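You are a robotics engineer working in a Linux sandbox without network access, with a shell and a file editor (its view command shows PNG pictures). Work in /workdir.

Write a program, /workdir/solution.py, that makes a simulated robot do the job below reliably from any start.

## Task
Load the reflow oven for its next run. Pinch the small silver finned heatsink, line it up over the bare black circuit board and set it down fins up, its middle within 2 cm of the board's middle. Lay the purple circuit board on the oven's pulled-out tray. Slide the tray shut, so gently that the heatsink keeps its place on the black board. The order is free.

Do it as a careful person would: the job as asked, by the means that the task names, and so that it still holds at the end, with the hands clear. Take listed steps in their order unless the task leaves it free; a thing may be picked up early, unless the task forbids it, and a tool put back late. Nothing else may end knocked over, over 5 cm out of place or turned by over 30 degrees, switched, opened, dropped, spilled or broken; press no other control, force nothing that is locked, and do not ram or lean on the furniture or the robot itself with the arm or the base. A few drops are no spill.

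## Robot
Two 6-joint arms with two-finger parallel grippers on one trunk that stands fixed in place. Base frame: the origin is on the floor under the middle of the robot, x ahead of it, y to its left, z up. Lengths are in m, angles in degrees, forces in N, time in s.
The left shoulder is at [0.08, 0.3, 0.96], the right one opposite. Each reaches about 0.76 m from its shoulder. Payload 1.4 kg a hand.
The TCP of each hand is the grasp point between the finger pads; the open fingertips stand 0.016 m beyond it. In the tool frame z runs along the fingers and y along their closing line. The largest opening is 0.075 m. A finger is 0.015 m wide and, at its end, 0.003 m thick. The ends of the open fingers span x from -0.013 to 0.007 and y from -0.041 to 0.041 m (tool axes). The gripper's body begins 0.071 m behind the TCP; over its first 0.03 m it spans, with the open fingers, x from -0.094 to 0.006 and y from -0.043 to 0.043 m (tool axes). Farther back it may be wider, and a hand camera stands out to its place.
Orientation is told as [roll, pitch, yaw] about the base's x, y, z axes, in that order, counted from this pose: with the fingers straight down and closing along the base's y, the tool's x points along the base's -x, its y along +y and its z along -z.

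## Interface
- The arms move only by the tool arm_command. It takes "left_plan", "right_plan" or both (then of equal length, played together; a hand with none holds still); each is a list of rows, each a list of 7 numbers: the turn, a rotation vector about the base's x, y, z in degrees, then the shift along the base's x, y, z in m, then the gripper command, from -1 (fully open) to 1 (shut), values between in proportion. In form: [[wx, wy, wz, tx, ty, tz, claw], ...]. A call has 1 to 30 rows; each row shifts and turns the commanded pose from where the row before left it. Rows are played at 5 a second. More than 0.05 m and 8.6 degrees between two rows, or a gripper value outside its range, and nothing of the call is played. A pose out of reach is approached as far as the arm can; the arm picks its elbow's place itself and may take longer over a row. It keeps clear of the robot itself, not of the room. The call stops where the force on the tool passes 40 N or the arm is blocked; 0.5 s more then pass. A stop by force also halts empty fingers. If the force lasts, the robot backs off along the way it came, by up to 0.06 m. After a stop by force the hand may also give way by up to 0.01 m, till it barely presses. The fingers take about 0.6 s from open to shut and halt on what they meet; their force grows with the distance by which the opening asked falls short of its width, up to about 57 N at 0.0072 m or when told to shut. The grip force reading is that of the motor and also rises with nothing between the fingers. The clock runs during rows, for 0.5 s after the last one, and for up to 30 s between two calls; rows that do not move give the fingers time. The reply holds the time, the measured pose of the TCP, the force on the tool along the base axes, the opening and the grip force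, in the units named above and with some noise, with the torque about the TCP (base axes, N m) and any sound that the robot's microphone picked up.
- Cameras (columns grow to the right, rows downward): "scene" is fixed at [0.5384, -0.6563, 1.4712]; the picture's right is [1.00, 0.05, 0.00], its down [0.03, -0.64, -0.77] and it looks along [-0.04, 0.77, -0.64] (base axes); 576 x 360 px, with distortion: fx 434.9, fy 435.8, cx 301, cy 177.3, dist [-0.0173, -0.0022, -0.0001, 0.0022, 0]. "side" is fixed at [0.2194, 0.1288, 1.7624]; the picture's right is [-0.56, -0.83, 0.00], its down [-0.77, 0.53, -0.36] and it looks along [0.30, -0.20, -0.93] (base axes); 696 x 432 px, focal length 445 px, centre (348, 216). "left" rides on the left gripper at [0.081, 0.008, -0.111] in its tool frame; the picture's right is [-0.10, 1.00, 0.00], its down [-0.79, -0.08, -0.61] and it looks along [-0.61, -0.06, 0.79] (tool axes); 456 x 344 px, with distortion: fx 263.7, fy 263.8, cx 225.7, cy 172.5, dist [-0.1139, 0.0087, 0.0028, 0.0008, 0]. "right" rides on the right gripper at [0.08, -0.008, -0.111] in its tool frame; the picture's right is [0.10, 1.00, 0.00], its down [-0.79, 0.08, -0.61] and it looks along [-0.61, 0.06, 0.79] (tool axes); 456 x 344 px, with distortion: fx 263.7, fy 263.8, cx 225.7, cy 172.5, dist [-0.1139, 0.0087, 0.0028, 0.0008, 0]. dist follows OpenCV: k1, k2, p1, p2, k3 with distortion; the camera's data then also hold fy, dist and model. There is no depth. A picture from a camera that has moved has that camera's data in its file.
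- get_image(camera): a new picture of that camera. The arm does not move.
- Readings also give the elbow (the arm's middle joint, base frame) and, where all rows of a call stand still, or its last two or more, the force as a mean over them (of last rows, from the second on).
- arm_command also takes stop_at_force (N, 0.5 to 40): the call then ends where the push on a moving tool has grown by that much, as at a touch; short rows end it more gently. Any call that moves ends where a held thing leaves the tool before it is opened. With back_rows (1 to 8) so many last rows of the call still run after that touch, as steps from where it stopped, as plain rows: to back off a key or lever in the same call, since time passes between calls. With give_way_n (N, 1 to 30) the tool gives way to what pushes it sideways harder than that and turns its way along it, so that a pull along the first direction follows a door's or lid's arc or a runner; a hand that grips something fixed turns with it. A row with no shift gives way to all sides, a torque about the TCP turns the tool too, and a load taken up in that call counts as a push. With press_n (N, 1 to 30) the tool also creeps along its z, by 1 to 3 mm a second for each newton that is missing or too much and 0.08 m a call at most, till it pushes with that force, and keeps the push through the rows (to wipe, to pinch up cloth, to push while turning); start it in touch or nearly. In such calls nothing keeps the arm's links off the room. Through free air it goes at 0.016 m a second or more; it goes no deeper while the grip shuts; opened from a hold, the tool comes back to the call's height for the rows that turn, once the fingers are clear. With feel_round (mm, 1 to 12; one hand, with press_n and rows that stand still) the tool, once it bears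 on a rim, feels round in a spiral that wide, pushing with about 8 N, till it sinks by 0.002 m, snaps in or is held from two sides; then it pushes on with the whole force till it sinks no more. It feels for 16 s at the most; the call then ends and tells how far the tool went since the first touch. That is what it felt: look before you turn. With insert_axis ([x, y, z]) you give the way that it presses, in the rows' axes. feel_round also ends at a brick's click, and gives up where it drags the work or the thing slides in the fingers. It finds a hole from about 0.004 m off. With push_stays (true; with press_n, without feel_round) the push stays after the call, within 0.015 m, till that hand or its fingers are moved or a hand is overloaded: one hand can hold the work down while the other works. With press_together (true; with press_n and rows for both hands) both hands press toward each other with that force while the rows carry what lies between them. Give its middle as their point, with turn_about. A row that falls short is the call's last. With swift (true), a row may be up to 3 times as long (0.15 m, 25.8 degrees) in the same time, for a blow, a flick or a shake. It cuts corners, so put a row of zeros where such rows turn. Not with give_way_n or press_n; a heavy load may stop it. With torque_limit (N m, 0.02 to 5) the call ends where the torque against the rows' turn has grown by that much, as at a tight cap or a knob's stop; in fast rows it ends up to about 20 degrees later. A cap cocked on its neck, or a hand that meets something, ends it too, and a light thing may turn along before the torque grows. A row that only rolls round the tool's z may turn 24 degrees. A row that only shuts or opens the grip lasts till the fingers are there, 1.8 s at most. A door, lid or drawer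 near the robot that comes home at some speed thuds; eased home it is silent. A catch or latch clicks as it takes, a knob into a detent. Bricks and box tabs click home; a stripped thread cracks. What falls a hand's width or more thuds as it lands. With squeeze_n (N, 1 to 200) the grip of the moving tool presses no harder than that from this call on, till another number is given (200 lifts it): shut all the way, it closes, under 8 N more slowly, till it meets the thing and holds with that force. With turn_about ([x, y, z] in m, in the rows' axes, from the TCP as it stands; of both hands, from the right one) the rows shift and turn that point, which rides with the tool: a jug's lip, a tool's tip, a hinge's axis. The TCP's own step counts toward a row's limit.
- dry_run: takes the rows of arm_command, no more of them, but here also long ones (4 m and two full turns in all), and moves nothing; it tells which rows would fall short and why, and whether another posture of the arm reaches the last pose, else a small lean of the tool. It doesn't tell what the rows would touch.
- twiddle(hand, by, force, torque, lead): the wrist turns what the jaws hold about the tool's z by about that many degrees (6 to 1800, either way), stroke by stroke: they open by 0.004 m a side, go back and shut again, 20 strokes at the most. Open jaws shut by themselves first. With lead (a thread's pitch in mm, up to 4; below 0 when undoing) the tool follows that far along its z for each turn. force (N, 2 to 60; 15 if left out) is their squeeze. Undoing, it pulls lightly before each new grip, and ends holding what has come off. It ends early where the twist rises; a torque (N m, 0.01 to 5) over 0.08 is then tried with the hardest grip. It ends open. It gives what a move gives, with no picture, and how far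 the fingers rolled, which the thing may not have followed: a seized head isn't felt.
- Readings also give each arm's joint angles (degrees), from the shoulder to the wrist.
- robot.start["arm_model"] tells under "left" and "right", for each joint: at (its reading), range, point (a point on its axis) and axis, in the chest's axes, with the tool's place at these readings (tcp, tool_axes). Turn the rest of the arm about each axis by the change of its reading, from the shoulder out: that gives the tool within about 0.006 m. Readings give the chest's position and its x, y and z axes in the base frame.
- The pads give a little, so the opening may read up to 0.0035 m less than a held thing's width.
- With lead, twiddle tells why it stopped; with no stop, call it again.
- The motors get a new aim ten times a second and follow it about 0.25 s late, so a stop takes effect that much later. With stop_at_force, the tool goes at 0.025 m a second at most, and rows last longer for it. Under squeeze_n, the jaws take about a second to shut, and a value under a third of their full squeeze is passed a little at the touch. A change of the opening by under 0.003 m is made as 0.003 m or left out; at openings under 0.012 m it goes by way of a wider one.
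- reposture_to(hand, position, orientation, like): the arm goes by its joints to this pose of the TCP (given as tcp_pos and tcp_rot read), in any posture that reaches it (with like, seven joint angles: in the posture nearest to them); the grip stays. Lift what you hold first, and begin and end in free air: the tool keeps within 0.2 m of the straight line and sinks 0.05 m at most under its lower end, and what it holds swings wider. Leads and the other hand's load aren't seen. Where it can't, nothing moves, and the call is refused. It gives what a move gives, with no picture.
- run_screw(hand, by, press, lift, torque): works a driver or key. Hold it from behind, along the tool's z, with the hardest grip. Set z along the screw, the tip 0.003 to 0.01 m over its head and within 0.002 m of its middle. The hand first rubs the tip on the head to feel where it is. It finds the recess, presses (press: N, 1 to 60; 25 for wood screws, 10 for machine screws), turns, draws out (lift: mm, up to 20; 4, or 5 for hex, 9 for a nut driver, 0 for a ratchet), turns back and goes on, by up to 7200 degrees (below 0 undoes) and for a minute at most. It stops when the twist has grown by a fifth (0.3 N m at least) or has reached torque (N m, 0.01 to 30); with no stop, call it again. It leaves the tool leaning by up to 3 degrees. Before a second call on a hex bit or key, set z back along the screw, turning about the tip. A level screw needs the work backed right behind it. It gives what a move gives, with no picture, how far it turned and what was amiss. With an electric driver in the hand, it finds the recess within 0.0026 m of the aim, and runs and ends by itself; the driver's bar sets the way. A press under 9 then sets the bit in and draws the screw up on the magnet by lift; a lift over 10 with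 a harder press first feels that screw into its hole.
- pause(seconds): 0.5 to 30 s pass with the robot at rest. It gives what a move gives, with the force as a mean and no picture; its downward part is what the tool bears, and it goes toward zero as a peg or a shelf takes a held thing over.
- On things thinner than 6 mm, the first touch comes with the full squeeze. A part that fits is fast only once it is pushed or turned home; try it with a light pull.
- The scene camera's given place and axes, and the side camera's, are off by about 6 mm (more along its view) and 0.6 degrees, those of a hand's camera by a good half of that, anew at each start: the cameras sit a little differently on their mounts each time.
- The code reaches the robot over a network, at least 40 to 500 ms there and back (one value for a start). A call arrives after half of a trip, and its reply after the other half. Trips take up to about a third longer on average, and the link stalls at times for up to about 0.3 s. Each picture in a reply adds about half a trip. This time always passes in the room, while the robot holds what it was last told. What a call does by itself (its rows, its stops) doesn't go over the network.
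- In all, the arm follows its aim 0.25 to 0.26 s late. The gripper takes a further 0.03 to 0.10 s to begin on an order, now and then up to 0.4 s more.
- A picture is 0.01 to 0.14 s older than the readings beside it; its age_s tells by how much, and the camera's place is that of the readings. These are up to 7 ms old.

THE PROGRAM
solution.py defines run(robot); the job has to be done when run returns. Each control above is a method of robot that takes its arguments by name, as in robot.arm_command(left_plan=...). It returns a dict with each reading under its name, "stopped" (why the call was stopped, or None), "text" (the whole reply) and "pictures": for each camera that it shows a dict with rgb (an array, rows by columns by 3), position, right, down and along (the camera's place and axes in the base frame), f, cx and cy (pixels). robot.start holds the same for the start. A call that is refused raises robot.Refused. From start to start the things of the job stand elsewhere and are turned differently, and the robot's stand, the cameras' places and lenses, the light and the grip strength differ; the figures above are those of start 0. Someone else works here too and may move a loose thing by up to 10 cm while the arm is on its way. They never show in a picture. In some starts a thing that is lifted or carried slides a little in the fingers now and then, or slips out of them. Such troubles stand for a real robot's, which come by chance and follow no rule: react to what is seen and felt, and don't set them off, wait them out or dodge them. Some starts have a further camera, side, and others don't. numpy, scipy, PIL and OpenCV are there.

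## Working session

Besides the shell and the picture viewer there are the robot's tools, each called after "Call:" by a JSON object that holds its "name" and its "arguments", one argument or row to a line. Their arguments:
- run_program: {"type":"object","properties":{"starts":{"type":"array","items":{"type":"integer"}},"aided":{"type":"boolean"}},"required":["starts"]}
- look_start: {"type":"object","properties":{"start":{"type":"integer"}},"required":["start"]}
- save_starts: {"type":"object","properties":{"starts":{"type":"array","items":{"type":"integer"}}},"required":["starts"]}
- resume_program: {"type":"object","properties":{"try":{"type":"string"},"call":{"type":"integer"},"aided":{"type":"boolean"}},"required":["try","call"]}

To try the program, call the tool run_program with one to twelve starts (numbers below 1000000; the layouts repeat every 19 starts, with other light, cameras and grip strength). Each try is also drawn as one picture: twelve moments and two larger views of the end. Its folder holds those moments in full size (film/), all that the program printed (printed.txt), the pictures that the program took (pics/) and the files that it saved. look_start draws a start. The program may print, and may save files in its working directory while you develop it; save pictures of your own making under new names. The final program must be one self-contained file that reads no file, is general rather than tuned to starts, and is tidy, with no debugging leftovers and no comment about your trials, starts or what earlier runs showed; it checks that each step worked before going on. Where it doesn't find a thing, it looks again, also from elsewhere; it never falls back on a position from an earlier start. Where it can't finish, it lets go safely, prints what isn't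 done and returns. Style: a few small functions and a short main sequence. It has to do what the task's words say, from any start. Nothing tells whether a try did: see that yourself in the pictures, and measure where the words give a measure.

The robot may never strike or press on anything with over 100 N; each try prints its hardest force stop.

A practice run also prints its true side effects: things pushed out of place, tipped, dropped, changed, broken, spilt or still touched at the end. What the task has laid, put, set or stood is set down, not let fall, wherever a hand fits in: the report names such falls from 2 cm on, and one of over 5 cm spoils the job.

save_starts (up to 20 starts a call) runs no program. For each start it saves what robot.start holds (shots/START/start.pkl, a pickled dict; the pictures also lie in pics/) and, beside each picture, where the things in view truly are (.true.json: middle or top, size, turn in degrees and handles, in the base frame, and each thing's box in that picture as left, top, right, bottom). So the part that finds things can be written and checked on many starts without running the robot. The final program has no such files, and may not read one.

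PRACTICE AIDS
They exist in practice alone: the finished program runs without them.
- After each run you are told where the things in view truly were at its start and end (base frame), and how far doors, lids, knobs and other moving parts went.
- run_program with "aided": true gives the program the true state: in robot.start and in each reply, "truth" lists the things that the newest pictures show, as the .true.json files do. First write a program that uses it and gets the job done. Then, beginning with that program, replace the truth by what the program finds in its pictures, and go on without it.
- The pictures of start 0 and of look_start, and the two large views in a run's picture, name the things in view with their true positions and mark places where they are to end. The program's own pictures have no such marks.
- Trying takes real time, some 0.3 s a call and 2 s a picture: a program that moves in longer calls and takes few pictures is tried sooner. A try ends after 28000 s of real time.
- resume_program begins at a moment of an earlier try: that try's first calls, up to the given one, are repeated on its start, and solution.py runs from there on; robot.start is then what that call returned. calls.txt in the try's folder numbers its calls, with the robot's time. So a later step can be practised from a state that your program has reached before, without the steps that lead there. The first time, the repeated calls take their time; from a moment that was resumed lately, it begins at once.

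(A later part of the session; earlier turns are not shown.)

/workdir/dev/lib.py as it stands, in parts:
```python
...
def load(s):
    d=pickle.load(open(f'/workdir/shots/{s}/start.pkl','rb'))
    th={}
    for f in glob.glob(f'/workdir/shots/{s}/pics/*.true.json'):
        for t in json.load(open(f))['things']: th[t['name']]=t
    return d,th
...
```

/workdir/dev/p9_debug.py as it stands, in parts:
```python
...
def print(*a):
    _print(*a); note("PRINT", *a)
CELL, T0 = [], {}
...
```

```bash
cd /workdir/dev && cat p4_task.py
```

```text
# ---------------------------------------------------------------- finding things

BENCH_ZONE = (-0.2, 0.1), (-0.55, 0.55)
MEASURED = 0.68                                                 # the match of a part's details that proves it


def top_mark(box, gap, step):
    low, high, tint = box
    return mark((low[0], high[0]), (low[1], high[1]), high[2], tint, gap, step)


def find_cell(robot):
    """Finds the oven with its pulled-out tray in a fixed camera; lifts the hands out of the way if need be."""
    marks = [top_mark(box, 0.008, 0.025) for box in (PANEL, TRAY, LANDMARKS[0], LANDMARKS[2])]
    pictures = robot.start["pictures"]
    for _ in range(3):
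        views = [View(pictures[name], *camera_pose(pictures[name])) for name in FIXED_CAMERAS if name in pictures]
        origin, quality = search(views, marks, ((0.35, 0.8), (-0.35, 0.35)), 0, np.arange(-12, 13, 3.0), pitch=0.01)[0]
        if quality > 0.35:
            return Cell(robot, origin)
        rows = [[0, 0, 0, -0.005, 0, 0.02, -1]] * 4
        robot.arm_command(left_plan=rows, right_plan=rows)
        pictures = {name: robot.get_image(camera=name)["pictures"][name] for name in pictures}
    return None


def survey(cell):
    """Parks the hands, notes how far the drawer has slid in, and returns the views of all cameras."""
    for hand in cell.hands:
        hand.park()
    near = [hand.look() for hand in cell.hands]
    views = cell.look() + [view for view in near if view.registered]
    marks = [mark((-0.158, -0.146), (-0.06, 0.06), 0.9, DARK, 0.004), top_mark(PANEL, 0.004, 0.02)]
    place, quality = search(views, marks, ((0, TRAVEL), (0, 0)), 0, np.array([0, 0.5]), LANDMARKS)[0]
    if quality > 0.3 and abs(place[0] - cell.slid) > 0.005:
        cell.slid = np.clip(place[0], 0, TRAVEL)
    return views


def sightings(cell, part, views):
    """Where on the tray or the bench the views seem to show the part, as (place, match), the best first."""
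    (low, high), level = cell.tray(), TRAY_Z + (part.base.size[2] if part.base else 0)
    zones = [(np.c_[low + 0.012, high - 0.012], level)] + [(BENCH_ZONE, BENCH_Z)] * bool(part.grips)
    taken = [cell.purple] if part is not cell.purple and cell.purple.place is not None else []
    found = [(place, quality - 0.1 * part.missed(place)) for zone in zones
             for place, quality in search(views, part.marks, *zone, part.yaws, cell.fixtures())
             if all(other.distance(place[:3]) > 0.005 for other in taken)
             and box_distance(place[None, :3] + [0, 0, 0.012], LANDMARKS[:3]) > 0]
    return sorted(found, key=lambda sighting: -sighting[1])


def locate(cell, part, views):
    """Notes the part's place if the views show it clearly; tells whether they do, and the likeliest places."""
    found = sightings(cell, part, views)
    clear = bool(found) and found[0][1] >= part.clear
    if clear:
        part.place = found[0][0]
    return clear, [place for place, _ in found[:2]]


def measure(hand, part, view, lead=None):
    """Measures the part from close by, near a lead or else near its known place; tells whether it is there."""
    near, play = (part.place, 0.003) if lead is None else (lead, 0.03)
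    fixtures, (x, y, level, expected_yaw) = hand.cell.fixtures(), near
    zone = (x - 0.025, x + 0.025), (y - 0.025, y + 0.025)
    guesses = [near, search([view], part.marks, zone, level, part.yaws, fixtures)[0][0]]
    fits = [(*view.measure(part.details, guess, fixtures), guess[3]) for guess in guesses]
    middle, turn, quality, yaw = max(fits, key=lambda fit: fit[2])
    if quality < MEASURED:
        hand.poor_views.append(view.eye)
        return False
    spot = hand.align(middle, turn, view.eye, np.array([x, y, level + part.details[0][0]]), play)
    turned = (yaw + np.degrees(turn[2]) - expected_yaw + part.period / 2) % part.period - part.period / 2
    part.place = np.r_[spot, level, expected_yaw + turned]
    return True


def confirm(hand, part):
    """Measures the part from where the hand is; gives up the step if it is not there."""
    if not measure(hand, part, hand.look()):
        part.misses.append(part.place)
        raise Setback(f"the {part.name} is not where it seemed to be")


def in_sight(points):
    """Tool-frame points as the hand's camera sees them: tangents across, and away from the fingers."""
    local = (points - EYE) @ EYE_AXES
    return local[..., :2] / np.maximum(local[..., 2:], 1e-3)


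def viewpoint(hand, points, near, weight=4, abeam=(0, 0, 0)):
    """A pose, not far from a given one, from which the hand's camera looks down on the points; and its cost.

    The line of sight is best square to the direction abeam.
    """
    target, held = points.mean(0), in_sight(np.vstack([hand.load, [0, 0, 0]]))

    def cost(free):
        poses = np.c_[free, np.zeros(len(free))]
        axes = tool_axes(poses)
        eyes = poses[:, :3] + axes @ EYE
        seen = in_sight((points - poses[:, None, :3]) @ axes)
        lost = (((seen > held.min(0) - 0.04) & (seen < held.max(0) + 0.04)).all(-1)
                | (abs(seen - (0, 0.33)) > (0.7, 0.23)).any(-1)
                | hidden(points + 0 * eyes[:, None], eyes[:, None] - (0, 0, 0.01), hand.cell.fixtures()))
        span = np.linalg.norm(target - eyes, axis=1)
        depression = np.degrees(np.arcsin((eyes[:, 2] - target[2]) / span))
        tried = sum(np.exp(-((eyes - eye) ** 2).sum(1) / 0.05 ** 2) for eye in hand.poor_views)
        return (3 * risk(hand.gaps(poses, hand.opening), 0.009) + 4 * lost.mean(1) + 2 * tried
                + (((seen.mean(1) - (0, 0.3)) / (0.5, 0.3)) ** 2).sum(1) + (np.maximum(42 - depression, 0) / 15) ** 2
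                + (15 * (span - 0.2)) ** 2 + 4 * ((target - eyes) @ abeam / span) ** 2 + weight * stride(poses - near))

    low, high = np.r_[target + [-0.3, -0.3, 0.05], -110, 0], np.r_[target + [0.1, 0.3, 0.3], 110, 60]
    best, least = optimise(cost, low, high, 1200, 14, [near[:5] + [0, 0, 0.03, 0, -10]])
    return np.r_[best, 0], least


def bring(hand, pose):
    """Takes one hand to a pose, with the other out of its way."""
    for other in hand.cell.hands:
        if other is not hand:
            other.park()
    hand.travel(pose)


def inspect(cell, part, lead):
    """Looks at a place with the better placed hand; tells whether the part was measured there or elsewhere in view."""
    points = lead[:3] + grid((-0.035, 0, 0.035), (-0.035, 0, 0.035), (0.01,))
    abeam = turn_z(part.grain, lead[3])
    options = [(*viewpoint(hand, points, hand.pose, 0.5, abeam), hand) for hand in cell.hands]
    pose, _, hand = min(options, key=lambda option: option[1])
    bring(hand, pose)
    view = hand.look()
    leads = [lead] + [place for place, _ in sightings(cell, part, [view])[:2]]
    return any(measure(hand, part, view, place) for place in leads)


def find(cell, part, views):
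    """Finds the part in the given views; looks from close by if they leave doubt, or if it may be on its base."""
    clear, leads = locate(cell, part, views)
    if clear and (part.base is None or part.place[2] < TRAY_Z):
        return
    leads = [part.place] * 2 * (part.place is not None) + leads
    spots = [(0, y, TRAY_Z, 0) for y in (-0.07, 0.07)]
    spots += [(x, y, BENCH_Z, 0) for x, y in grid((-0.13, -0.02), (-0.4, -0.24, 0.24, 0.4)) if part.grips]
    leads += sorted(np.array(spots), key=lambda spot: sum(np.linalg.norm(spot[:2] - lead[:2]) for lead in leads))
    if not any(inspect(cell, part, lead) for lead in leads):
        raise Setback(f"the {part.name} is nowhere to be seen")


# ---------------------------------------------------------------- planning a transfer

def margin(cell, part, places, base):
    """How much room for error the places leave: to the middle of a base part, or else as a free spot on the tray."""
    if base is not None:
        return 0.02 - np.linalg.norm(places[..., :2] - base.place[:2], axis=-1) - 2 * (places[..., 2] < TRAY_Z)
    points, (low, high) = part.points(places, (9, 7, 1)), cell.tray()
    inside = np.minimum(points[..., :2] - low, high - points[..., :2]).min(-1)
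    apart = [other.distance(points) for other in cell.parts if other is not part and other.place is not None]
    return np.min([inside, *apart], 0).min(-1) - 2 * (places[..., 2] < TRAY_Z)


@dataclass
class Transfer:
    """How a hand takes a part and sets it down, on a base part or else on a free spot of the tray.

    The settings are, for the pick: skew to the grip's heading, pinch offset, pitch, slant of the approach;
    and for setting down: x and y from the goal's middle, the hand's yaw, added pitch, roll, slant of the retreat.
    """
    hand: Hand
    part: Part
    grip: Grip
    base: Part
    settings: np.ndarray = None
    cost: float = np.inf

    def landing(self, places, offset, yaw, pitch, roll, slant):
        """The pose in which the hand holds the part at its place, and the pose above from which it gets there."""
        poses = np.stack(np.broadcast_arrays(0.0, 0.0, 0.0, wrap(yaw), pitch, roll), -1)
        axes, back = tool_axes(poses), turn_z([-1, 0, 0], yaw)
        pinch = places[..., :3] + turn_z(self.grip.point, places[..., 3]) + back * offset[..., None]
        poses[..., :2] = (pinch - axes @ PINCH)[..., :2]
        poses[..., 2] = places[..., 2] + self.grip.height - (axes[..., 2, :] @ fingertips(0).T).min(-1)
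        above = poses.copy()
        above[..., :3] += 0.04 * (back * slant[..., None] + [0, 0, 1])
        return poses, above

    def pick_poses(self, settings):
        skew, offset, pitch, slant = settings.T[:4]
        place = self.part.place
        return self.landing(place, offset, place[3] + self.grip.heading + skew, pitch, 0, slant)

    def places(self, settings):
        middle = self.base.place[:3] + [0, 0, self.base.size[2]] if self.base else np.array([0, 0, TRAY_Z])
        x, y, yaw = settings.T[4:7]
        return np.stack(np.broadcast_arrays(middle[0] + x, middle[1] + y, middle[2], yaw - self.grip.heading), -1)

    def put_poses(self, settings):
        _, offset, pitch, _, _, _, yaw, nod, roll, slant = settings.T
        return self.landing(self.places(settings), offset, yaw, pitch + nod, roll, slant)

    def gaps(self, poses, opening):
        skip = [self.part]
        return np.concatenate([self.hand.gaps(pose, opening, skip, True) for pose in poses], -1)

    def pick_cost(self, settings):
        skew, offset, pitch, slant = settings.T[:4]
        return (risk(self.gaps(self.pick_poses(settings), self.grip.opening)) + 0.3 * (skew / 15) ** 2
                + 0.15 * (offset / self.grip.play) ** 4 + 0.2 * (pitch / 50) ** 2 + 0.05 * slant)

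    def put_cost(self, settings):
        places, (nod, roll, slant) = self.places(settings), settings.T[7:]
        room = margin(self.hand.cell, self.part, places, self.base)
        poses = self.put_poses(settings)
        cost = risk(self.gaps(poses, self.grip.release)) + risk(room[:, None] - 0.009)
        if self.base:       # best square to the base
            cost += 0.1 * np.sin(np.radians(2 * (places[:, 3] - self.base.place[3]))) ** 2
        return cost + 0.4 * (nod / 10) ** 2 + 0.4 * (roll / 6) ** 2 + 0.05 * slant

    def plan(self):
        """Chooses all settings, or with the part in hand those for setting it down."""
        x, y = (0.01, 0.01) if self.base else (0.065, 0.115)
        low = np.array([-15, 0, 0, 0, -x, -y, -130, -10, -6, 0])
        high = np.array([15, 1.5 * self.grip.play, 58, 1, x, y, 130, 10, 6, 1])
        if len(self.hand.load):
            low[:4] = high[:4] = self.settings[:4]

            def cost(settings):
                return self.put_cost(settings) + 2 * stride(self.put_poses(settings)[1] - self.hand.pose)
            self.settings, _ = optimise(cost, low, high, 600, 10, [self.settings])
        else:
            self.settings, self.cost = optimise(lambda s: self.pick_cost(s) + self.put_cost(s), low, high, 600, 16)
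        return self

    def can_pick(self):
        return self.gaps(self.pick_poses(self.settings), self.grip.opening).min() > 0

    def can_put(self):
        room = margin(self.hand.cell, self.part, self.places(self.settings), self.base)
        return room > 0.006 and self.gaps(self.put_poses(self.settings), self.grip.release).min() > 0


def choose_transfer(cell, part):
    """The safest transfer; if the base cannot be served directly, one to a free spot from which it can."""
    hands = cell.hands if abs(part.place[1]) < 0.16 else [cell.hands[int(part.place[1] < 0)]]
    for goal in dict.fromkeys([part.base, None]):
        options = [Transfer(hand, part, grip, goal).plan() for hand in hands for grip in part.grips]
        options = [option for option in options if option.can_pick() and option.can_put()]
        if options:
            return min(options, key=lambda option: option.cost)
    part.misses.append(part.place)
    raise Setback(f"no hand can get at the {part.name}")


# ---------------------------------------------------------------- the steps of the job

DOWN, UP, INWARD, OUTWARD = (0, 0, -1), (0, 0, 1), (1, 0, 0), (-1, 0, 0)


def approach(cell, part):
    """Brings open fingers over the part, checked from close by, and returns the transfer to be made."""
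    unconfirmed = None
    for _ in range(4):
        transfer, planned = choose_transfer(cell, part), part.place
        hand = transfer.hand
        bring(hand, viewpoint(hand, part.points(planned), transfer.pick_poses(transfer.settings)[1])[0])
        confirm(hand, part)
        if stride(part.place - planned) > 0.03 or not transfer.can_pick():
            continue
        seen = part.place
        hand.set_opening(transfer.grip.opening)
        hand.travel(transfer.pick_poses(transfer.settings)[1])
        if measure(hand, part, hand.look()):
            if stride(part.place - seen) < 0.025:
                return transfer
        elif unconfirmed is not None and stride(seen - unconfirmed) < 0.015:
            return transfer     # it lay still in between: the view from here is merely too flat
        unconfirmed = seen
        hand.set_opening(MAX_OPENING)
    raise Setback(f"the {part.name} does not stay where it was seen")


def lower(hand, pose, above, depth):
    """Lowers the hand from above to a pose, and up to depth beyond it unless it touches; returns what is left."""
    hand.reach(above)
    hand.move(0.6 * (pose - above), 0.05)
    strain = hand.creep(pose + shifted(0, 0, 0.005), DOWN, 0.018)
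    if strain < 0.006:
        strain = hand.creep(pose - shifted(0, 0, depth), DOWN, 0.006)
    if strain > 0.004:
        hand.move(shifted(0, 0, strain), 0.05)
    return hand.tcp[2] - pose[2]


def rise(hand, height):
    hand.creep(hand.pose + shifted(0, 0, height), UP, 0.04, 0.008, 0.03)


def lift(hand, part):
    """Lifts the held part a little, draws it out from under whatever overhangs it, and lifts it clear."""
    rise(hand, 0.008)
    shifts = grid(*[np.linspace(-0.05, 0.05, 21)] * 2, *[[0]] * 4)
    poses = hand.pose + shifts[:, None] + np.linspace(0, shifted(0, 0, 0.036), 4)
    cost = risk(hand.gaps(poses, hand.opening, [part])).sum(1) + (stride(shifts) / 0.02) ** 2
    part.place = part.place + shifts[cost.argmin(), :4]
    for pose in poses[cost.argmin(), [0, 2, 3]]:
        hand.reach(pose, 0.004)


def pick(transfer):
    hand, part, grip = transfer.hand, transfer.part, transfer.grip
    if lower(hand, *transfer.pick_poses(transfer.settings), 0.001) > 0.006:
        raise Setback(f"the fingers did not get down beside the {part.name}")
    hand.set_opening(0, squeeze_n=30)
    if abs(hand.opening - grip.width) > 0.005:
        raise Setback(f"the fingers closed to {hand.opening:.3f} m, not on the {part.name}")
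    square = transfer.pick_poses(transfer.settings * np.r_[0, np.ones(9)])[0]
    hand.load = (part.points(part.place, (4, 3, 2)) - square[:3]) @ tool_axes(square)
    lift(hand, part)
    check_hold(transfer)


def check_hold(transfer):
    if transfer.hand.opening < transfer.grip.width - 0.006:
        transfer.hand.load = NO_LOAD
        raise Setback(f"the {transfer.part.name} slipped out of the fingers")


def set_down(transfer, pose, above):
    """Lowers the part from above till it bears, lets go and withdraws the way it came."""
    hand = transfer.hand
    if lower(hand, pose, above, 0.015) > 0.02:
        raise Setback(f"the {transfer.part.name} met something on its way down")
    check_hold(transfer)
    hand.load = NO_LOAD
    hand.set_opening(transfer.grip.release)
    rise(hand, 0.008)
    hand.reach(hand.pose + 0.8 * (above - pose), 0.005)
    hand.set_opening(MAX_OPENING)


def carry(cell, transfer, pose):
    """Carries the part to a pose and takes bearings from the black board; tells whether it was measured."""
    hand = transfer.hand
    hand.travel(pose, [transfer.part], 0.07)
    check_hold(transfer)
    if measure(hand, cell.black, hand.look()):
        return True
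    locate(cell, cell.black, cell.look())
    return False


def put(cell, transfer):
    """Carries the part to the tray, lines it up and sets it down."""
    hand, part, black = transfer.hand, transfer.part, cell.black
    for _ in range(3):
        for _ in range(2 if transfer.base else 0):
            above = transfer.put_poses(transfer.settings)[1]
            if carry(cell, transfer, viewpoint(hand, black.points(black.place), above)[0]):
                break
        if not transfer.plan().can_put():
            raise Setback(f"there is no room to set the {part.name} down")
        planned = black.place
        carry(cell, transfer, transfer.put_poses(transfer.settings)[1])
        if np.linalg.norm(black.place[:2] - planned[:2]) < 0.01:
            set_down(transfer, *transfer.put_poses(transfer.settings))
            part.place = transfer.places(transfer.settings)
            return
    raise Setback(f"the place for the {part.name} keeps changing")


def recover(cell, transfer):
    """Puts back whatever is still held, opens the fingers and lifts the hands clear."""
    if transfer and len(transfer.hand.load):
        try:
            check_hold(transfer)
            pose, above = transfer.pick_poses(transfer.settings)
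            transfer.hand.travel(above, [transfer.part], 0.07)
            set_down(transfer, pose, above)
        except Setback as setback:
            print(f"While putting it back: {setback}.")
    for hand in cell.hands:
        if len(hand.load):
            hand.creep(hand.pose - shifted(0, 0, 0.15), DOWN, 0.018)
            hand.load = NO_LOAD
        if hand.claw > -1:
            hand.set_opening(min(hand.opening + 0.02, MAX_OPENING))
            rise(hand, 0.035)
            hand.set_opening(MAX_OPENING)


def misplaced(cell, room):
    """Looks at everything afresh; returns the parts that do not lie where they belong with this much room."""
    views = survey(cell)
    find(cell, cell.purple, views)
    find(cell, cell.heatsink, views)
    covered = cell.black.place is not None and margin(cell, cell.heatsink, cell.heatsink.place, cell.black) > -0.04
    (locate if covered else find)(cell, cell.black, views)
    return [part for part in (cell.purple, cell.heatsink) if margin(cell, part, part.place, part.base) < room]


def load_tray(cell):
    """Moves one part after the other till both are seen in place; returns those that are not."""
    transfer, parts = None, [cell.purple, cell.heatsink]
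    for room in [0.005] * 8 + [0.002] * 6:
        try:
            recover(cell, transfer)
            parts = misplaced(cell, room)
            if not parts:
                break
            transfer = approach(cell, parts[0])
            pick(transfer)
            put(cell, transfer)
        except Setback as setback:
            print(f"Looking again: {setback}.")
    with suppress(Setback):
        recover(cell, transfer)
    return parts


def push_tray(cell):
    """Pushes the panel slowly with closed fingers, and eases it home till it goes no farther."""
    hand, start = cell.hands[0], cell.slid

    def push_poses(settings, slid):
        y, z, yaw, pitch = settings.T
        poses = np.stack(np.broadcast_arrays(PANEL[0][0] + slid, y, z, yaw, pitch, 0), -1)
        poses[..., :3] -= tool_axes(poses) @ [-0.003, 0, 0.019]
        return poses

    def cost(settings):
        total = (((settings - [0.1, 0.945, -10, 80]) / [0.05, 0.02, 30, 10]) ** 2).sum(1)
        for cell.slid in (TRAVEL, start):
            total += risk(hand.gaps(push_poses(settings, cell.slid), 0, cell.parts, True))
        return total

    settings, _ = optimise(cost, (0.085, 0.92, -40, 50), (0.14, 0.95, 20, 85), 300, 8)
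    bring(hand, push_poses(settings, start - 0.04))
    hand.look()
    hand.set_opening(0, squeeze_n=10)
    hand.reach(push_poses(settings, start - 0.02))
    hand.creep(push_poses(settings, TRAVEL - 0.017), INWARD, 0.04, step=0.01, speed=0.025, leeway=0.02)
    hand.creep(push_poses(settings, TRAVEL + 0.06), INWARD, 0.005, step=0.003, speed=0.003, leeway=0.02)
    cell.slid = TRAVEL
    hand.creep(hand.pose - shifted(0.05, 0, 0), OUTWARD, 0.15, step=0.015, speed=0.03)


def shut_tray(cell):
    """Shuts the tray and checks that it is home; tells whether it is."""
    for part in cell.parts:
        part.place = None
    for _ in range(4):
        try:
            push_tray(cell)
            survey(cell)
            if cell.slid > TRAVEL - 0.005:
                return True
        except Setback as setback:
            print(f"Trying again: {setback}.")
            with suppress(Setback):
                cell.hands[0].move(shifted(-0.04, 0, 0), 0.05)
                survey(cell)
    return False


def run(robot):
    cell = find_cell(robot)
    if cell is None:
        print("Nothing is done: the oven with its pulled-out tray was not found.")
        return
    undone = [f"the {part.name} is not in place" for part in load_tray(cell)]
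    if undone or not shut_tray(cell):
        undone.append("the tray is not shut")
    for hand in cell.hands:
        with suppress(Setback):
            hand.park()
    print(f"Not done: {'; '.join(undone)}." if undone else "Done: the tray is loaded and shut.")
```

```bash
cd /workdir/dev && cat p9_debug.py && ls /workdir /workdir/* | head -120 && cat sumry.py show.py
```

```text
# ---------------------------------------------------------------- development only
import pickle, time, traceback
np.set_printoptions(suppress=True, linewidth=200, precision=3)
LOG, NOTES, T = [], [], {}
def note(*a):
    NOTES.append(f"[{len(LOG)}] " + " ".join(str(x) for x in a))
def mm(v): return np.round(np.asarray(v) * 1000).astype(int)
def ps(p): return f"{mm(p[:3])}{np.round(p[3:]).astype(int)}"
class Spy:
    def __init__(s, robot):
        s.robot, s.start, s.Refused = robot, dict(robot.start), robot.Refused
        if HIDE_SIDE: s.start["pictures"] = {k: v for k, v in s.start["pictures"].items() if k != "side"}
        LOG.append(("start", {}, dict(s.start))); s.truth(s.start)
    def truth(s, r):
        for t in r.get("truth", []) or []: T[t["name"]] = t
    def __getattr__(s, n):
        def call(**kw):
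            r = getattr(s.robot, n)(**kw); LOG.append((n, kw, dict(r))); s.truth(r)
            if r.get("stopped"): note("STOPPED", r["stopped"])
            for k in r:
                if "out of reach" in k or "sound" in k or "heard" in k: note("!!", k, r[k])
            return r
        return call
VIEWS = []
def wrapfn(obj, name, after):
    f = getattr(obj, name) if not isinstance(obj, dict) else obj[name]
    def g(*a, **k):
        r = f(*a, **k); after(r, *a, **k); return r
    obj.__setitem__(name, g) if isinstance(obj, dict) else setattr(obj, name, g)
G = globals()
def _reg(r, v, boxes, pivot, doubt):
    VIEWS[-1] = r[0]
    note("  reg", v.registered, v.fit[0], "/", v.fit[1], f"chi{v.fit[2]:.0f}", mm(r[1][:3]), np.degrees(r[1][3:]).round(1), "sd", (np.sqrt(np.diag(r[2]))[:3] * 1000).round(1))
wrapfn(View, "register", _reg)
def _mask(r, cell, view, owner=None):
    view.call = len(LOG) - 1; VIEWS.append(view); view.slid = cell.slid
wrapfn(Cell, "mask_arms", _mask)
SEARCHES = []
def tru(name):
    tn = {"heatsink": "heatsink", "black board": "bare bus board", "purple board": "lighting board"}.get(name)
    if tn in T and "reflow oven tray" in T0:
        return "true " + ps(np.r_[np.array(T[tn]["centre"]) - np.array(T0["reflow oven tray"]["top"]) * [1, 1, 0], T[tn]["yaw"]])
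    return ""
def _search(r, views, marks, zone, level, *a, **k):
    name = next((p.name for p in CELL[0].parts if p.marks is marks), "?") if CELL else "cell"
    second = next((q for p, q in r if np.linalg.norm(p[:2] - r[0][0][:2]) > 0.025), 0); r = r[0]
    SEARCHES.append((name, [getattr(v, "call", -1) for v in views], zone, level, r))
    if (len(views) > 1 or zone[0][1] - zone[0][0] > 0.1) and (r[1] > 0.3 or name == "black board"):
        note("  search", name[:5], len(views), "views", ps(r[0]), f"q{r[1]:.2f} next{second:.2f}", tru(name))
wrapfn(G, "search", _search)
FITS = []
wrapfn(View, "measure", lambda r, v, *a: FITS.append(r))
def _measure(r, hand, part, view, lead=None):
    if not r:
        note("  measure", part.name[:5], r, f"q{max(f[2] for f in FITS[-2:]):.2f}", ps(part.place if lead is None else lead), tru(part.name)); return
    m, t, q = max(FITS[-2:], key=lambda f: f[2]); d = np.linalg.norm(m - view.eye)
    note("  measure", part.name[:5], r, f"q{q:.2f} dep{np.degrees(np.arcsin((view.eye[2] - m[2]) / d)):.0f} d{d * 100:.0f} moved", mm(np.r_[part.place[:2], part.place[2] + part.details[0][0]] - m), np.degrees(t[:2]).round(1), ps(part.place), tru(part.name))
wrapfn(G, "measure", _measure)
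_print = print
def print(*a):
    _print(*a); note("PRINT", *a)
CELL, T0 = [], {}
wrapfn(G, "find_cell", lambda r, robot: (CELL.append(r), T0.update(T)))
wrapfn(G, "choose_transfer", lambda t, *a: note("plan", t.hand.name, t.part.name, "base" if t.base else "free", "head", t.grip.heading, t.settings, f"cost {t.cost:.2f}", "gaps", mm(t.gaps(t.pick_poses(t.settings), t.grip.opening).min()), mm(t.gaps(t.put_poses(t.settings), t.grip.release).min())))
GAPS = []
wrapfn(Hand, "glide", lambda r, h, s, e, skip, speed: GAPS.append(h.gaps(h.pose, h.opening, skip)[:-1].min()))
wrapfn(Hand, "travel", lambda r, h, goal, *a, **k: (note("travel", h.name, ps(goal), "off", ps(h.pose - goal), "least", mm(min(GAPS))), GAPS.clear()))
wrapfn(G, "lift", lambda r, h, part: note("lift", ps(h.pose), ps(part.place), tru(part.name)))
wrapfn(Hand, "creep", lambda r, h, goal, way, *a, **k: note("creep", h.name, way, "off", ps(h.pose - goal), "wound", mm(r)))
wrapfn(G, "lower", lambda r, h, pose, above, depth: note("lower", h.name, ps(pose), "off", ps(h.pose - pose)))
wrapfn(Hand, "set_opening", lambda r, h, o, **k: note("opening", h.name, mm(o), "->", mm(h.opening)))
HIDE_SIDE = False
_run = run
def run(robot):
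    t0 = time.process_time()
    try:
        _run(Spy(robot))
    except Exception:
        note(traceback.format_exc()); print(traceback.format_exc()[-400:])
    note("END", *[n[:5] + " " + tru(n) for n in ("heatsink", "black board", "purple board")])
    print("calls", len(LOG), "cpu", round(time.process_time() - t0))
    open("notes.txt", "w").write("\n".join(NOTES) + "\n")
    pickle.dump(dict(log=LOG, searches=SEARCHES, origin=(CELL[0].origin, CELL[0].turn) if CELL else None,
                     views={v.call: (v.eye, v.axes, np.packbits(v.free > 0.5), v.slid, v.registered) for v in VIEWS}), open("log.pkl", "wb"))
/workdir/solution.py

/workdir:
dev
dev_bak1
pics
runs
shots
solution.py
start0
view

/workdir/dev:
calls.py
cam.py
cam2.py
chk.py
core0.py
e1.py
e2.py
e3.py
ed.py
feas.py
fitbox.py
herr.py
kin.py
lib.py
mk.sh
p1_model.py
p2_vision.py
p3_robot.py
p4_task.py
p9_debug.py
patches.py
push.py
rect.py
reg.py
replay.py
rig.py
rshow.py
show.py
slide.py
sol.py
sol008.py
sol012.py
sumry.py
tm.py
tp.py
tri.py
tv.py

/workdir/dev_bak1:
chk.py
core0.py
e1.py
e2.py
e3.py
feas.py
fitbox.py
herr.py
kin.py
lib.py
mk.sh
p1_model.py
p2_vision.py
p3_robot.py
p4_task.py
p9_debug.py
patches.py
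push.py
reg.py
rig.py
rshow.py
show.py
sol.py
tm.py
tp.py
tri.py
tv.py

/workdir/pics:

/workdir/runs:
002_start13
003_start12
004_start12
005_start1
005_start10
006_start0
006_start13
006_start16
006_start18
006_start5
006_start7
007_start0
007_start13
007_start2
007_start3
007_start5
007_start7
008_start0
008_start13
008_start2
008_start3
008_start5
008_start7
009_start0
010_start0
011_start20
011_start23
011_start24
011_start25
011_start27
011_start28
011_start29
011_start30
011_start31
011_start33
011_start35
011_start37
import sys,glob,re,pickle,numpy as np
for d in sorted(glob.glob(f'/workdir/runs/{sys.argv[1]}_*')):
    N=open(d+'/notes.txt').read(); L=pickle.load(open(d+'/log.pkl','rb'))
    end=[l for l in N.split('\n') if ' END ' in l][0]
    v=[np.array(a.split()+[b],float) for a,b in re.findall(r'true \[(.*?)\]\[(.*?)\]',end)]
    s=d.split('/')[-1]+(' side' if 'side' in L['log'][0][2]['pictures'] else ' ----')
    if len(v)==3:
        h,b,p=v; c,sn=np.cos(np.radians(p[3])),np.sin(np.radians(p[3])); ex=45*abs(c)+30*abs(sn); ey=45*abs(sn)+30*abs(c)
        s+=f" heat off {np.linalg.norm(h[:2]-b[:2]):.0f} z{h[2]:.0f} purp margin {min(102-abs(p[0]-200)-ex,150-abs(p[1])-ey):.0f} z{p[2]:.0f}"
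    F=max(np.linalg.norm(r.get(k+'_contact_force',[0])) for _,_,r in L['log'] for k in('left','right'))
    s+=f" Fmax {F:.0f} unreg {N.count('reg False')} least {min(map(int,re.findall(r'least (-?\d+)',N)))} measF {len(re.findall('measure ..... False',N))}"
    s+=' '+' '.join(re.sub(r' (!!|PRINT)','',l)[:70] for l in N.split('\n') if re.search(r'!!|STOPPED|PRINT (?!calls|Done)',l))
    print(s)
import lib, sys, pickle, glob, os
from sol import *
def loadrun(r):
    return pickle.load(open(glob.glob(f'/workdir/runs/{r}*/log.pkl')[0] if not glob.glob(f'/workdir/runs/{r}/log.pkl') else f'/workdir/runs/{r}/log.pkl','rb'))
def getview(L,i):
    n,kw,r=L['log'][i]; p=r['pictures'][kw['camera']]; eye,axes,free,slid,reg=L['views'][i]
    v=View(p,eye,axes); v.free=np.unpackbits(free)[:v.free.size].reshape(v.free.shape).astype(np.float32); v.registered=reg; v.slid=slid; v.rgb=p['rgb']; v.cam=kw['camera']; return v
def marksof(slid):
    st=[slid,0,0]; return LANDMARKS+OVEN_FRONT+[(np.add(l,st),np.add(h,st),t) for l,h,t in(PANEL,TRAY,WINDOW)]
def draw(L,i,sc=1.4,v=None):
    v=v or getview(L,i); im=v.rgb.copy(); m=v.free<.5; im[m]=(im[m]*.6+np.array([90,0,0])*.4+20).astype(np.uint8)
    im=cv2.resize(im,None,fx=sc,fy=sc,interpolation=cv2.INTER_CUBIC)
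    B=marksof(v.slid); P=outline(B,v.eye)[0]
    def dot(uv,c,r=1.5):
        for u in uv:
            if abs(u).max()<3000: cv2.circle(im,tuple(np.round(((u+.5)*sc-.5)*16).astype(int).tolist()),int(r*16),c,-1,cv2.LINE_AA,4)
    dot(v.project(P),(255,0,0)); 
    parts={p.name:p for p in (make_heatsink(),*make_boards())}
    for name,calls,zone,level,(pl,q) in L['searches']:
        if i in calls and name in parts:
            p=parts[name]; z=p.size[2] if name=='heatsink' else .0016
            c=pl[:3]+turn_z(np.array([[-1,-1,0],[1,-1,0],[1,1,0],[-1,1,0]])*np.array(p.size)/2+[0,0,z],pl[3]); uv=(v.project(c)+.5)*sc-.5
            if abs(uv).max()<3000:
                cv2.polylines(im,[np.round(uv*16).astype(np.int32)],True,(255,255,0) if q>.45 else (255,0,255),1,cv2.LINE_AA,4)
                cv2.putText(im,f'{name[0]}{q:.2f}',tuple(uv[0].astype(int).tolist()),0,.4,(255,255,0),1,cv2.LINE_AA)
    return lib.label(im,f'{i} {v.cam} {v.registered}')
if __name__=='__main__':
    ims=[]
    for a in sys.argv[1:]:
        r,idx=a.split(':'); L=loadrun(r); ims+=[draw(L,int(i)-1) for i in idx.split(',')]
    lib.save('a',lib.tile(ims,3 if len(ims)>4 else 2))
```

```bash
cd /workdir/dev && cat > dist.py <<'EOF'
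import sys,glob,pickle,numpy as np
np.set_printoptions(suppress=True,precision=3)
for d in sorted(glob.glob('/workdir/runs/0*')):
    try: L=pickle.load(open(d+'/log.pkl','rb'))
    except Exception as e: continue
    if not isinstance(L,dict): continue
    log=L['log']; T0={t['name']:t for t in log[0][2].get('truth',[]) or []}
    if 'reflow oven tray' not in T0: continue
    o=np.array(T0['reflow oven tray']['top'])*[1,1,0]
    last={}; out=[]
    for i,(n,kw,r) in enumerate(log):
        tcp=[np.array(r[k+'_tcp_pos']) for k in('left','right') if k+'_tcp_pos' in r]
        for t in r.get('truth',[]) or []:
            if 'centre' not in t: continue
            c=np.array(t['centre'])
            if t['name'] in last:
                c0,y0,i0=last[t['name']]
                if np.linalg.norm(c-c0)>0.02 and abs(c[2]-c0[2])<0.003 and 'tray' not in t['name'] and 'oven' not in t['name'] and abs((c-c0)[0]-0.2)>0.03:
                    out.append(f"{t['name'][:8]}@{i0}-{i} {np.round((c0-o)[:2]*1000)}{y0:.0f}->{np.round((c-o)[:2]*1000)}{t['yaw']:.0f} d{np.linalg.norm(c-c0)*1000:.0f}")
            last[t['name']]=(c,t.get('yaw',0),i)
    print(d.split('/')[-1],' | '.join(out))
EOF
python dist.py
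```

```text
005_start1 lighting@22-23 [-16. 112.]-96->[-32.  67.]-91 d48 | heatsink@95-96 [  13. -106.]41->[ 110. -106.]41 d97 | bare bus@95-96 [   9. -108.]-84->[ 106. -108.]-84 d97 | lighting@95-96 [-31.  63.]-91->[66. 63.]-91 d97 | heatsink@96-97 [ 110. -106.]41->[ 160. -106.]41 d50 | bare bus@96-97 [ 106. -108.]-84->[ 156. -108.]-84 d50 | lighting@96-97 [66. 63.]-91->[116.  63.]-91 d50
005_start10 heatsink@52-53 [ -34. -255.]103->[ -57. -311.]104 d61 | heatsink@104-105 [  4. -33.]145->[ 90. -33.]145 d86 | bare bus@104-105 [ 11. -31.]129->[ 97. -31.]129 d86 | lighting@104-105 [-29.  85.]2->[57. 85.]2 d86 | heatsink@105-106 [ 90. -33.]145->[139. -33.]145 d49 | bare bus@105-106 [ 97. -31.]129->[146. -31.]129 d49 | lighting@105-106 [57. 85.]2->[106.  85.]2 d49
006_start0 
006_start13 heatsink@54-55 [-127. -374.]-30->[-115. -432.]-30 d59 | heatsink@55-56 [-115. -432.]-30->[-110. -456.]-33 d25
006_start16 
006_start18 
006_start5 heatsink@86-87 [ 26. -10.]-41->[ 44. -30.]-49 d27 | heatsink@155-156 [ 16. -21.]-36->[ 41. -18.]-48 d25
006_start7 heatsink@85-86 [-26.  59.]73->[-28. -30.]84 d89
007_start0 
007_start13 lighting@19-20 [-43. 193.]-52->[-46. 171.]-41 d22
007_start2 lighting@12-13 [-153.  262.]112->[-133.  322.]111 d63 | lighting@54-55 [-29. 171.]169->[-42. 118.]-180 d55
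007_start3 lighting@12-13 [-157.  238.]-47->[-96. 232.]-63 d61
007_start5 heatsink@91-92 [ -10. -333.]-79->[ -14. -354.]-82 d21 | lug lead@77-94 [ 270. -645.]-90->[ 315. -645.]-90 d45 | lug lead@149-150 [ 315. -645.]-90->[ 270. -645.]-90 d45 | heatsink@175-176 [ 16. -18.]-81->[ 13. -38.]-63 d20 | lug lead@170-193 [ 270. -645.]-90->[ 315. -645.]-90 d45 | lug lead@193-232 [ 315. -645.]-90->[ 270. -645.]-90 d45 | heatsink@269-270 [  24. -335.]-86->[  28. -358.]-84 d23 | lug lead@295-310 [ 270. -645.]-90->[ 315. -645.]-90 d45 | lug lead@311-312 [ 315. -645.]-90->[ 270. -645.]-90 d45
007_start7 
008_start0 
008_start13 heatsink@88-89 [-127. -374.]-30->[ -78. -361.]-33 d51
008_start2 heatsink@151-152 [ -3. -79.]46->[ -7. -53.]44 d26 | heatsink@152-153 [ -7. -53.]44->[ -7. -28.]41 d25
008_start3 lighting@38-39 [-147.  242.]-52->[-120.  246.]-55 d27
008_start5 heatsink@207-208 [  -6. -330.]-79->[  -7. -298.]-77 d32 | heatsink@212-213 [   0. -203.]-70->[  -1. -183.]-69 d20 | lug lead@207-255 [ 270. -645.]-90->[ 315. -645.]-90 d45 | lug lead@268-284 [ 315. -645.]-90->[ 270. -645.]-90 d45 | heatsink@313-314 [  -7. -336.]-78->[  -8. -311.]-76 d25 | heatsink@314-315 [  -8. -311.]-76->[ -13. -261.]-72 d50
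008_start7 
011_start20 
011_start23 lighting@20-21 [-46. 206.]-104->[  8. 184.]-105 d58 | lighting@75-76 [-36. -58.]-93->[-39. -78.]-91 d20
011_start24 heatsink@104-105 [ -11. -310.]-77->[ -13. -288.]-74 d22
011_start25 lighting@18-19 [-157.  207.]158->[-144.  235.]157 d31 | lighting@56-57 [-132.  254.]151->[-114.  266.]152 d22 | lighting@58-59 [-90. 258.]156->[-64. 243.]160 d30 | lighting@63-64 [-18. 217.]168->[-27. 153.]172 d65 | lighting@64-65 [-27. 153.]172->[-35. 125.]174 d29 | lighting@65-66 [-35. 125.]174->[-38.  93.]177 d32
011_start27 lighting@37-38 [-25. 207.]90->[-15. 174.]93 d34
011_start28 lighting@38-39 [-114.  243.]118->[-94. 238.]117 d21 | heatsink@76-77 [-150. -231.]-166->[-153. -305.]-169 d74 | heatsink@109-110 [-121. -307.]-147->[ -34. -262.]-94 d98
011_start29 lighting@45-46 [-33. 109.]0->[-37.  86.]0 d23
011_start30 lighting@44-45 [  6. 138.]128->[  7. 116.]126 d22 | heatsink@103-104 [ -92. -364.]105->[ -64. -324.]145 d49
011_start31 
011_start33 lighting@41-42 [-130.  334.]-178->[-55. 256.]159 d108 | lighting@43-44 [-19. 216.]148->[ -4. 198.]142 d23 | lighting@44-45 [ -4. 198.]142->[ 17. 175.]137 d31 | lighting@46-47 [ 14. 154.]133->[ 10. 134.]130 d20 | lighting@48-49 [  7. 111.]127->[ 8. 91.]124 d20
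011_start35 
011_start37 
012_start38 lighting@48-49 [-38. 178.]-135->[-37. 158.]-135 d20 | heatsink@92-93 [ -23. -198.]110->[ -86. -208.]115 d64 | heatsink@93-94 [ -86. -208.]115->[-116. -213.]119 d30 | heatsink@140-141 [ -91. -235.]122->[ -65. -241.]121 d27
012_start40 lighting@51-52 [  1. 174.]172->[-12. 154.]174 d24
012_start41 lighting@2-3 [-157.  238.]-47->[-127.  245.]-47 d31 | lighting@45-46 [-46. 232.]-83->[-18. 231.]-94 d28 | lighting@47-48 [  6. 194.]-109->[ 12. 171.]-117 d24 | lighting@52-53 [ 13. 124.]-129->[ 4. 99.]-133 d27
012_start43 lighting@39-40 [-23. 135.]-131->[-32. 112.]-132 d25 | heatsink@94-95 [  -3. -331.]-84->[  -6. -307.]-82 d24
012_start45 lighting@45-46 [-48. 230.]-49->[ -9. 217.]-33 d41
012_start51 lighting@15-16 [-36. 192.]-59->[-41. 128.]-58 d64
012_start53 lighting@56-57 [-13. 236.]21->[-28.  99.]2 d138
012_start55 lighting@41-42 [-53. 220.]-109->[-46. 198.]-107 d23
012_start69 
012_start87 lighting@43-44 [ 15. 176.]133->[  9. 155.]130 d22
```

```bash
cd /workdir/dev && python - <<'EOF'
import json,glob,numpy as np
for s in range(19):
    T={}
    for f in glob.glob(f'/workdir/shots/{s}/pics/*.true.json')+glob.glob(f'/workdir/shots/{s}/*.true.json'):
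        j=json.load(open(f))
        for t in (j if isinstance(j,list) else j.get('things',j.get('truth',[]))): T[t['name']]=t
    o=np.array(T['reflow oven tray']['top'])*[1,1,0]
    print(s,o[:2],*[f"{n[:5]} {np.round((np.array(T[n]['centre'])-o)[:2]*1000)} {T[n]['yaw']:.0f}" for n in('heatsink','lighting board','bare bus board') if n in T])
print({k:v.get('size') for k,v in T.items()})
EOF
```

```text
0 [ 0.64 -0.05] heats [ -23. -198.] 110 light [-161.  195.] -171 bare  [ 43. -46.] 153
1 [0.54 0.15] heats [-126. -238.] 65 light [-56. 211.] -165 bare  [   9. -108.] -84
2 [0.59 0.  ] heats [  -6. -181.] 63 light [-153.  262.] 112 bare  [19. 25.] 119
3 [0.59 0.  ] heats [-135. -339.] 133 light [-157.  238.] -47 bare  [-13.  17.] 112
4 [0.49 0.1 ] heats [ -84. -356.] -10 light [-46. 206.] -104 bare  [ 6. 16.] -49
5 [ 0.59 -0.05] heats [   4. -350.] -85 light [-22. 190.] -139 bare  [43. -6.] 158
6 [0.59 0.  ] heats [ -19. -347.] 16 light [-157.  207.] 158 bare  [ 24. -11.] 158
7 [0.59 0.05] heats [-140. -377.] 17 light [-130.  266.] -91 bare  [-31.   6.] -3
8 [ 0.54 -0.05] heats [ -34. -200.] -113 light [-39. 250.] 84 bare  [-37. -23.] 100
9 [ 0.59 -0.05] heats [-150. -231.] -166 light [-134.  247.] 117 bare  [ -27. -113.] -145
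10 [0.59 0.  ] heats [ -34. -255.] 103 light [-120.  250.] 3 bare  [ 11. -31.] 129
11 [ 0.64 -0.05] heats [ -91. -364.] 106 light [-32. 251.] 154 bare  [ -15. -100.] -168
12 [0.59 0.1 ] heats [-132. -336.] -23 light [-20. 245.] -48 bare  [  46. -114.] 101
13 [0.64 0.05] heats [-127. -374.] -30 light [-36. 192.] -59 bare  [ 37. -26.] -117
14 [0.64 0.  ] heats [ -79. -361.] -53 light [-161.  372.] -171 bare  [ -36. -112.] 96
15 [0.59 0.05] heats [-104. -339.] 70 light [-166.  151.] 62 bare  [32. -6.] -78
16 [0.54 0.15] heats [ -79. -326.] 149 light [-48. 212.] 135 bare  [-29. -35.] -132
17 [0.54 0.15] heats [-170. -305.] -123 light [-92. 218.] -113 bare  [ 16. -52.] 11
18 [0.59 0.  ] heats [ -32. -192.] 97 light [-170.  102.] 109 bare  [ -8. -26.] -154
{'heatsink': [0.05, 0.04, 0.022], 'bare bus board': [0.09, 0.06, 0.002], 'lighting board': [0.09, 0.06, 0.014], 'reflow oven tray': [0.24, 0.14], 'reflow oven drawer': None, 'stencil printer lid': None, 'inspection microscope  switch': None, 'stencil squeegee': None, 'inspection microscope save button': None, 'reflow oven power switch': None, 'inspection microscope': [0.18, 0.24, 0.33], 'reflow oven start button': None, 'crimper lever': None, 'microscope head': None}
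```

```bash
cd /workdir/dev && cat tp.py lib.py ed.py; cat /workdir/runs/012_start51/notes.txt | head -30 | cut -c1-170
```

```text
import lib, sys, time
from sol import *
from multiprocessing import Pool
np.set_printoptions(suppress=True,linewidth=200,precision=3)
class R: pass
def mm(v): return np.round(np.asarray(v)*1000).astype(int)
def mkcell(s):
    d,th=lib.load(s); t=np.array(th['reflow oven tray']['top'])*[1,1,0]
    r=R(); r.start=d; c=Cell(r,np.r_[t,0])
    for p,n,z in zip(c.parts,('heatsink','bare bus board','lighting board'),(BENCH_Z,TRAY_Z,BENCH_Z)):
        p.place=np.r_[(np.array(th[n]['centre'])-t)[:2],z,th[n]['yaw']]
    return c
def vp(h,pts,near):
    p,c=viewpoint(h,pts,near); ax=tool_axes(p); e=p[:3]+ax@EYE; t=pts.mean(0); d=np.linalg.norm(t-e)
    return f"dep{np.degrees(np.arcsin((e[2]-t[2])/d)):.0f} d{d*100:.0f} hid{hidden(pts,e,h.cell.fixtures()).mean():.1f} g{mm(h.gaps(p,h.opening).min())} c{c:.1f}"
def one(s):
    c=mkcell(s); out=[]
    for p in (c.purple,c.heatsink):
        try:
            t=choose_transfer(c,p); S=t.settings; h=t.hand
            a=vp(h,p.points(p.place),t.pick_poses(S)[1])
            sq=t.pick_poses(S*np.r_[0,np.ones(9)])[0]; h.load=(p.points(p.place)-sq[:3])@tool_axes(sq); h.opening=t.grip.width
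            b=vp(h,c.black.points(c.black.place),t.put_poses(S)[1]); h.load=NO_LOAD; h.opening=.075
            out.append(f"{s} {p.name[:4]} {h.name[0]} {'base' if t.base else 'free'} h{t.grip.heading} off{S[1]*1e3:.0f} pit{S[2]:.0f} {mm(S[4:6])} yaw{S[6]:.0f} cost{t.cost:.1f} {mm(t.gaps(t.pick_poses(S),t.grip.opening).min())} {mm(t.gaps(t.put_poses(S),t.grip.release).min())} | {a} | {b}")
            p.place=t.places(S)
        except Setback as e: out.append(f'{s} {e}')
    return "\n".join(out)
if __name__=='__main__':
    with Pool(2) as P: print("\n".join(P.map(one,list(map(int,sys.argv[1:])) or range(19))))
import pickle, json, glob, numpy as np, cv2
from PIL import Image, ImageDraw
def load(s):
    d=pickle.load(open(f'/workdir/shots/{s}/start.pkl','rb'))
    th={}
    for f in glob.glob(f'/workdir/shots/{s}/pics/*.true.json'):
        for t in json.load(open(f))['things']: th[t['name']]=t
    return d,th
def proj(p,P):
    P=np.asarray(P,float); R=np.array([p['right'],p['down'],p['along']]); q=(P-np.array(p['position']))@R.T
    x=q[...,0]/q[...,2]; y=q[...,1]/q[...,2]
    k1,k2,p1,p2,k3=p.get('dist',[0]*5); r2=x*x+y*y; g=1+r2*(k1+r2*(k2+r2*k3))
    xd=x*g+2*p1*x*y+p2*(r2+2*x*x); yd=y*g+p1*(r2+2*y*y)+2*p2*x*y
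    return np.stack([p['cx']+p['f']*xd,p['cy']+p.get('fy',p['f'])*yd],-1)
def ray(p,uv):
    K=np.array([[p['f'],0,p['cx']],[0,p.get('fy',p['f']),p['cy']],[0,0,1]])
    n=cv2.undistortPoints(np.array(uv,float).reshape(-1,1,2),K,np.array(p.get('dist',[0.]*5),float)).reshape(-1,2)
    R=np.array([p['right'],p['down'],p['along']]); d=np.c_[n,np.ones(len(n))]@R
    return d/np.linalg.norm(d,axis=1,keepdims=True)
def onz(p,uv,z):
    d=ray(p,uv); o=np.array(p['position']); return o+d*((z-o[2])/d[:,2:3])
def rect(p,c,z,half=(0.06,0.06),res=0.0005,yaw=0):
    a=np.arange(-half[0],half[0],res); b=np.arange(-half[1],half[1],res)
    A,B=np.meshgrid(a,-b); cs,sn=np.cos(np.radians(yaw)),np.sin(np.radians(yaw))
    P=np.stack([c[0]+A*cs-B*sn,c[1]+A*sn+B*cs,np.full_like(A,z)],-1)
    uv=proj(p,P).astype(np.float32)
    return cv2.remap(p['rgb'],uv[...,0],uv[...,1],cv2.INTER_CUBIC)
def tile(ims,cols):
    h=max(i.shape[0] for i in ims); w=max(i.shape[1] for i in ims); rows=(len(ims)+cols-1)//cols
    M=np.zeros((rows*h,cols*w,3),np.uint8)
    for k,i in enumerate(ims):
        if i.ndim==2: i=np.dstack([i]*3)
        M[(k//cols)*h:(k//cols)*h+i.shape[0],(k%cols)*w:(k%cols)*w+i.shape[1]]=i
    return M
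def save(n,im): Image.fromarray(im).save('/workdir/view/'+n+'.png')
def label(im,t):
    im=np.ascontiguousarray(im); cv2.putText(im,str(t),(3,14),0,0.5,(255,0,0),1,cv2.LINE_AA); return im
def box_edges(lo,hi):
    c=np.array([[x,y,z] for x in (lo[0],hi[0]) for y in (lo[1],hi[1]) for z in (lo[2],hi[2])])
    return [(c[i],c[j]) for i in range(8) for j in range(i) if bin(i^j).count('1')==1]
def draw_edges(im,p,edges,sc=1,col=(255,0,0),off=(0,0)):
    for a,b in edges:
        uv=(proj(p,np.linspace(a,b,8))+0.5-np.array(off))*sc-0.5
        cv2.polylines(im,[np.round(uv*16).astype(np.int32)],False,col,1,cv2.LINE_AA,4)
from scipy.spatial.transform import Rotation as Rot
R0=np.diag([-1.,1,-1])
def toolR(rpy): return Rot.from_euler('xyz',rpy,degrees=True).as_matrix()@R0
def sub(fn,a,b,new):
    s=open(fn).read(); i=s.index(a); j=s.index(b,i) if b else len(s); open(fn,'w').write(s[:i]+new+s[j:])
def rep(fn,a,b):
    s=open(fn).read(); assert a in s,a; open(fn,'w').write(s.replace(a,b))
[1]   search cell 1 views [643  65   0][0] q0.76 next0.44 
[4] travel left [-363  265 1050][ 0 20  0] off [-2 -1 -3][0 0 0] least 57
[11] travel right [-363 -395 1050][ 0 20  0] off [-1  4 -2][ 0 -1  1] least 16
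[12]   reg True 183 / 307 chi6 [11 15 17] [ 0.1  0.7 -4.1] sd [1.1 1.5 2.2]
[13]   reg True 189 / 324 chi3 [15  6 -7] [-1.9 -2.3 -0.3] sd [0.9 2.3 1.7]
[14]   reg True 170 / 284 chi0 [ 1  2 -2] [-0.1 -0.  -0.3] sd [3.  3.6 3.5]
[14]   search ? 3 views [3 8 0][0] q0.61 next0.23 
[14]   search purpl 3 views [-33 190 850][-59] q0.58 next0.27 true [-36 192 857][-59]
[14]   search heats 3 views [ 29 -42 888][149] q0.45 next0.35 true [-127 -374  861][-30]
[14]   search heats 3 views [-126 -377  850][150] q0.69 next0.41 true [-127 -374  861][-30]
[14]   search black 3 views [ 37 -25 886][-117] q0.65 next0.19 true [ 37 -26 887][-117]
[14] plan left purple board free head 90 [-6.329  0.001 21.87   0.213 -0.028  0.074 -7.002  4.157 -2.125  0.435] cost 1.34 gaps 15 14
[17] travel left [-64 228 931][24 22  0] off [-1 -1  0][0 0 0] least 34
[18]   reg True 90 / 172 chi5 [-4  4 -8] [0.3 1.  0.6] sd [1.9 0.5 0.9]
[18]   measure purpl False q0.36 [-33 190 850][-59] true [-41 128 857][-58]
[18] PRINT Looking again: the purple board is not where it seemed to be.
[21] travel left [-363  265 1050][ 0 20  0] off [-2  3  3][0 0 0] least 40
[22]   reg True 179 / 315 chi3 [ 5 -2  6] [-0.2 -1.1 -0.6] sd [1.1 1.6 1.9]
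[23]   reg True 183 / 323 chi0 [0 1 0] [0.  0.  0.1] sd [0.8 1.8 1.4]
[24]   search ? 3 views [4 0 0][0] q0.64 next0.19 
[27] travel left [-41 247 945][-37  32   0] off [2 3 2][1 0 0] least 46
[28]   reg True 125 / 246 chi1 [-3 -1 -5] [ 0.4 -0.6  0.1] sd [0.6 0.5 1.6]
[28]   measure purpl False q0.28 [-33 190 850][-59] true [-41 128 857][-58]
[28]   measure purpl False q0.47 [-84 143 886][75] true [-41 128 857][-58]
[28]   measure purpl False q0.00 [-42 136 850][-45] true [-41 128 857][-58]
[31] travel left [-77 256 965][-4 27  0] off [-1  3  3][0 0 0] least 40
[32]   reg True 128 / 228 chi5 [ 0  1 -9] [-0.3 -0.1 -0.1] sd [0.5 0.5 0.7]
[32]   measure purpl False q0.37 [-33 190 850][-59] true [-41 128 857][-58]
[32]   measure purpl False q0.33 [-70 186 850][-168] true [-41 128 857][-58]
[32]   measure purpl False q0.36 [-48 142 850][7] true [-41 128 857][-58]
```

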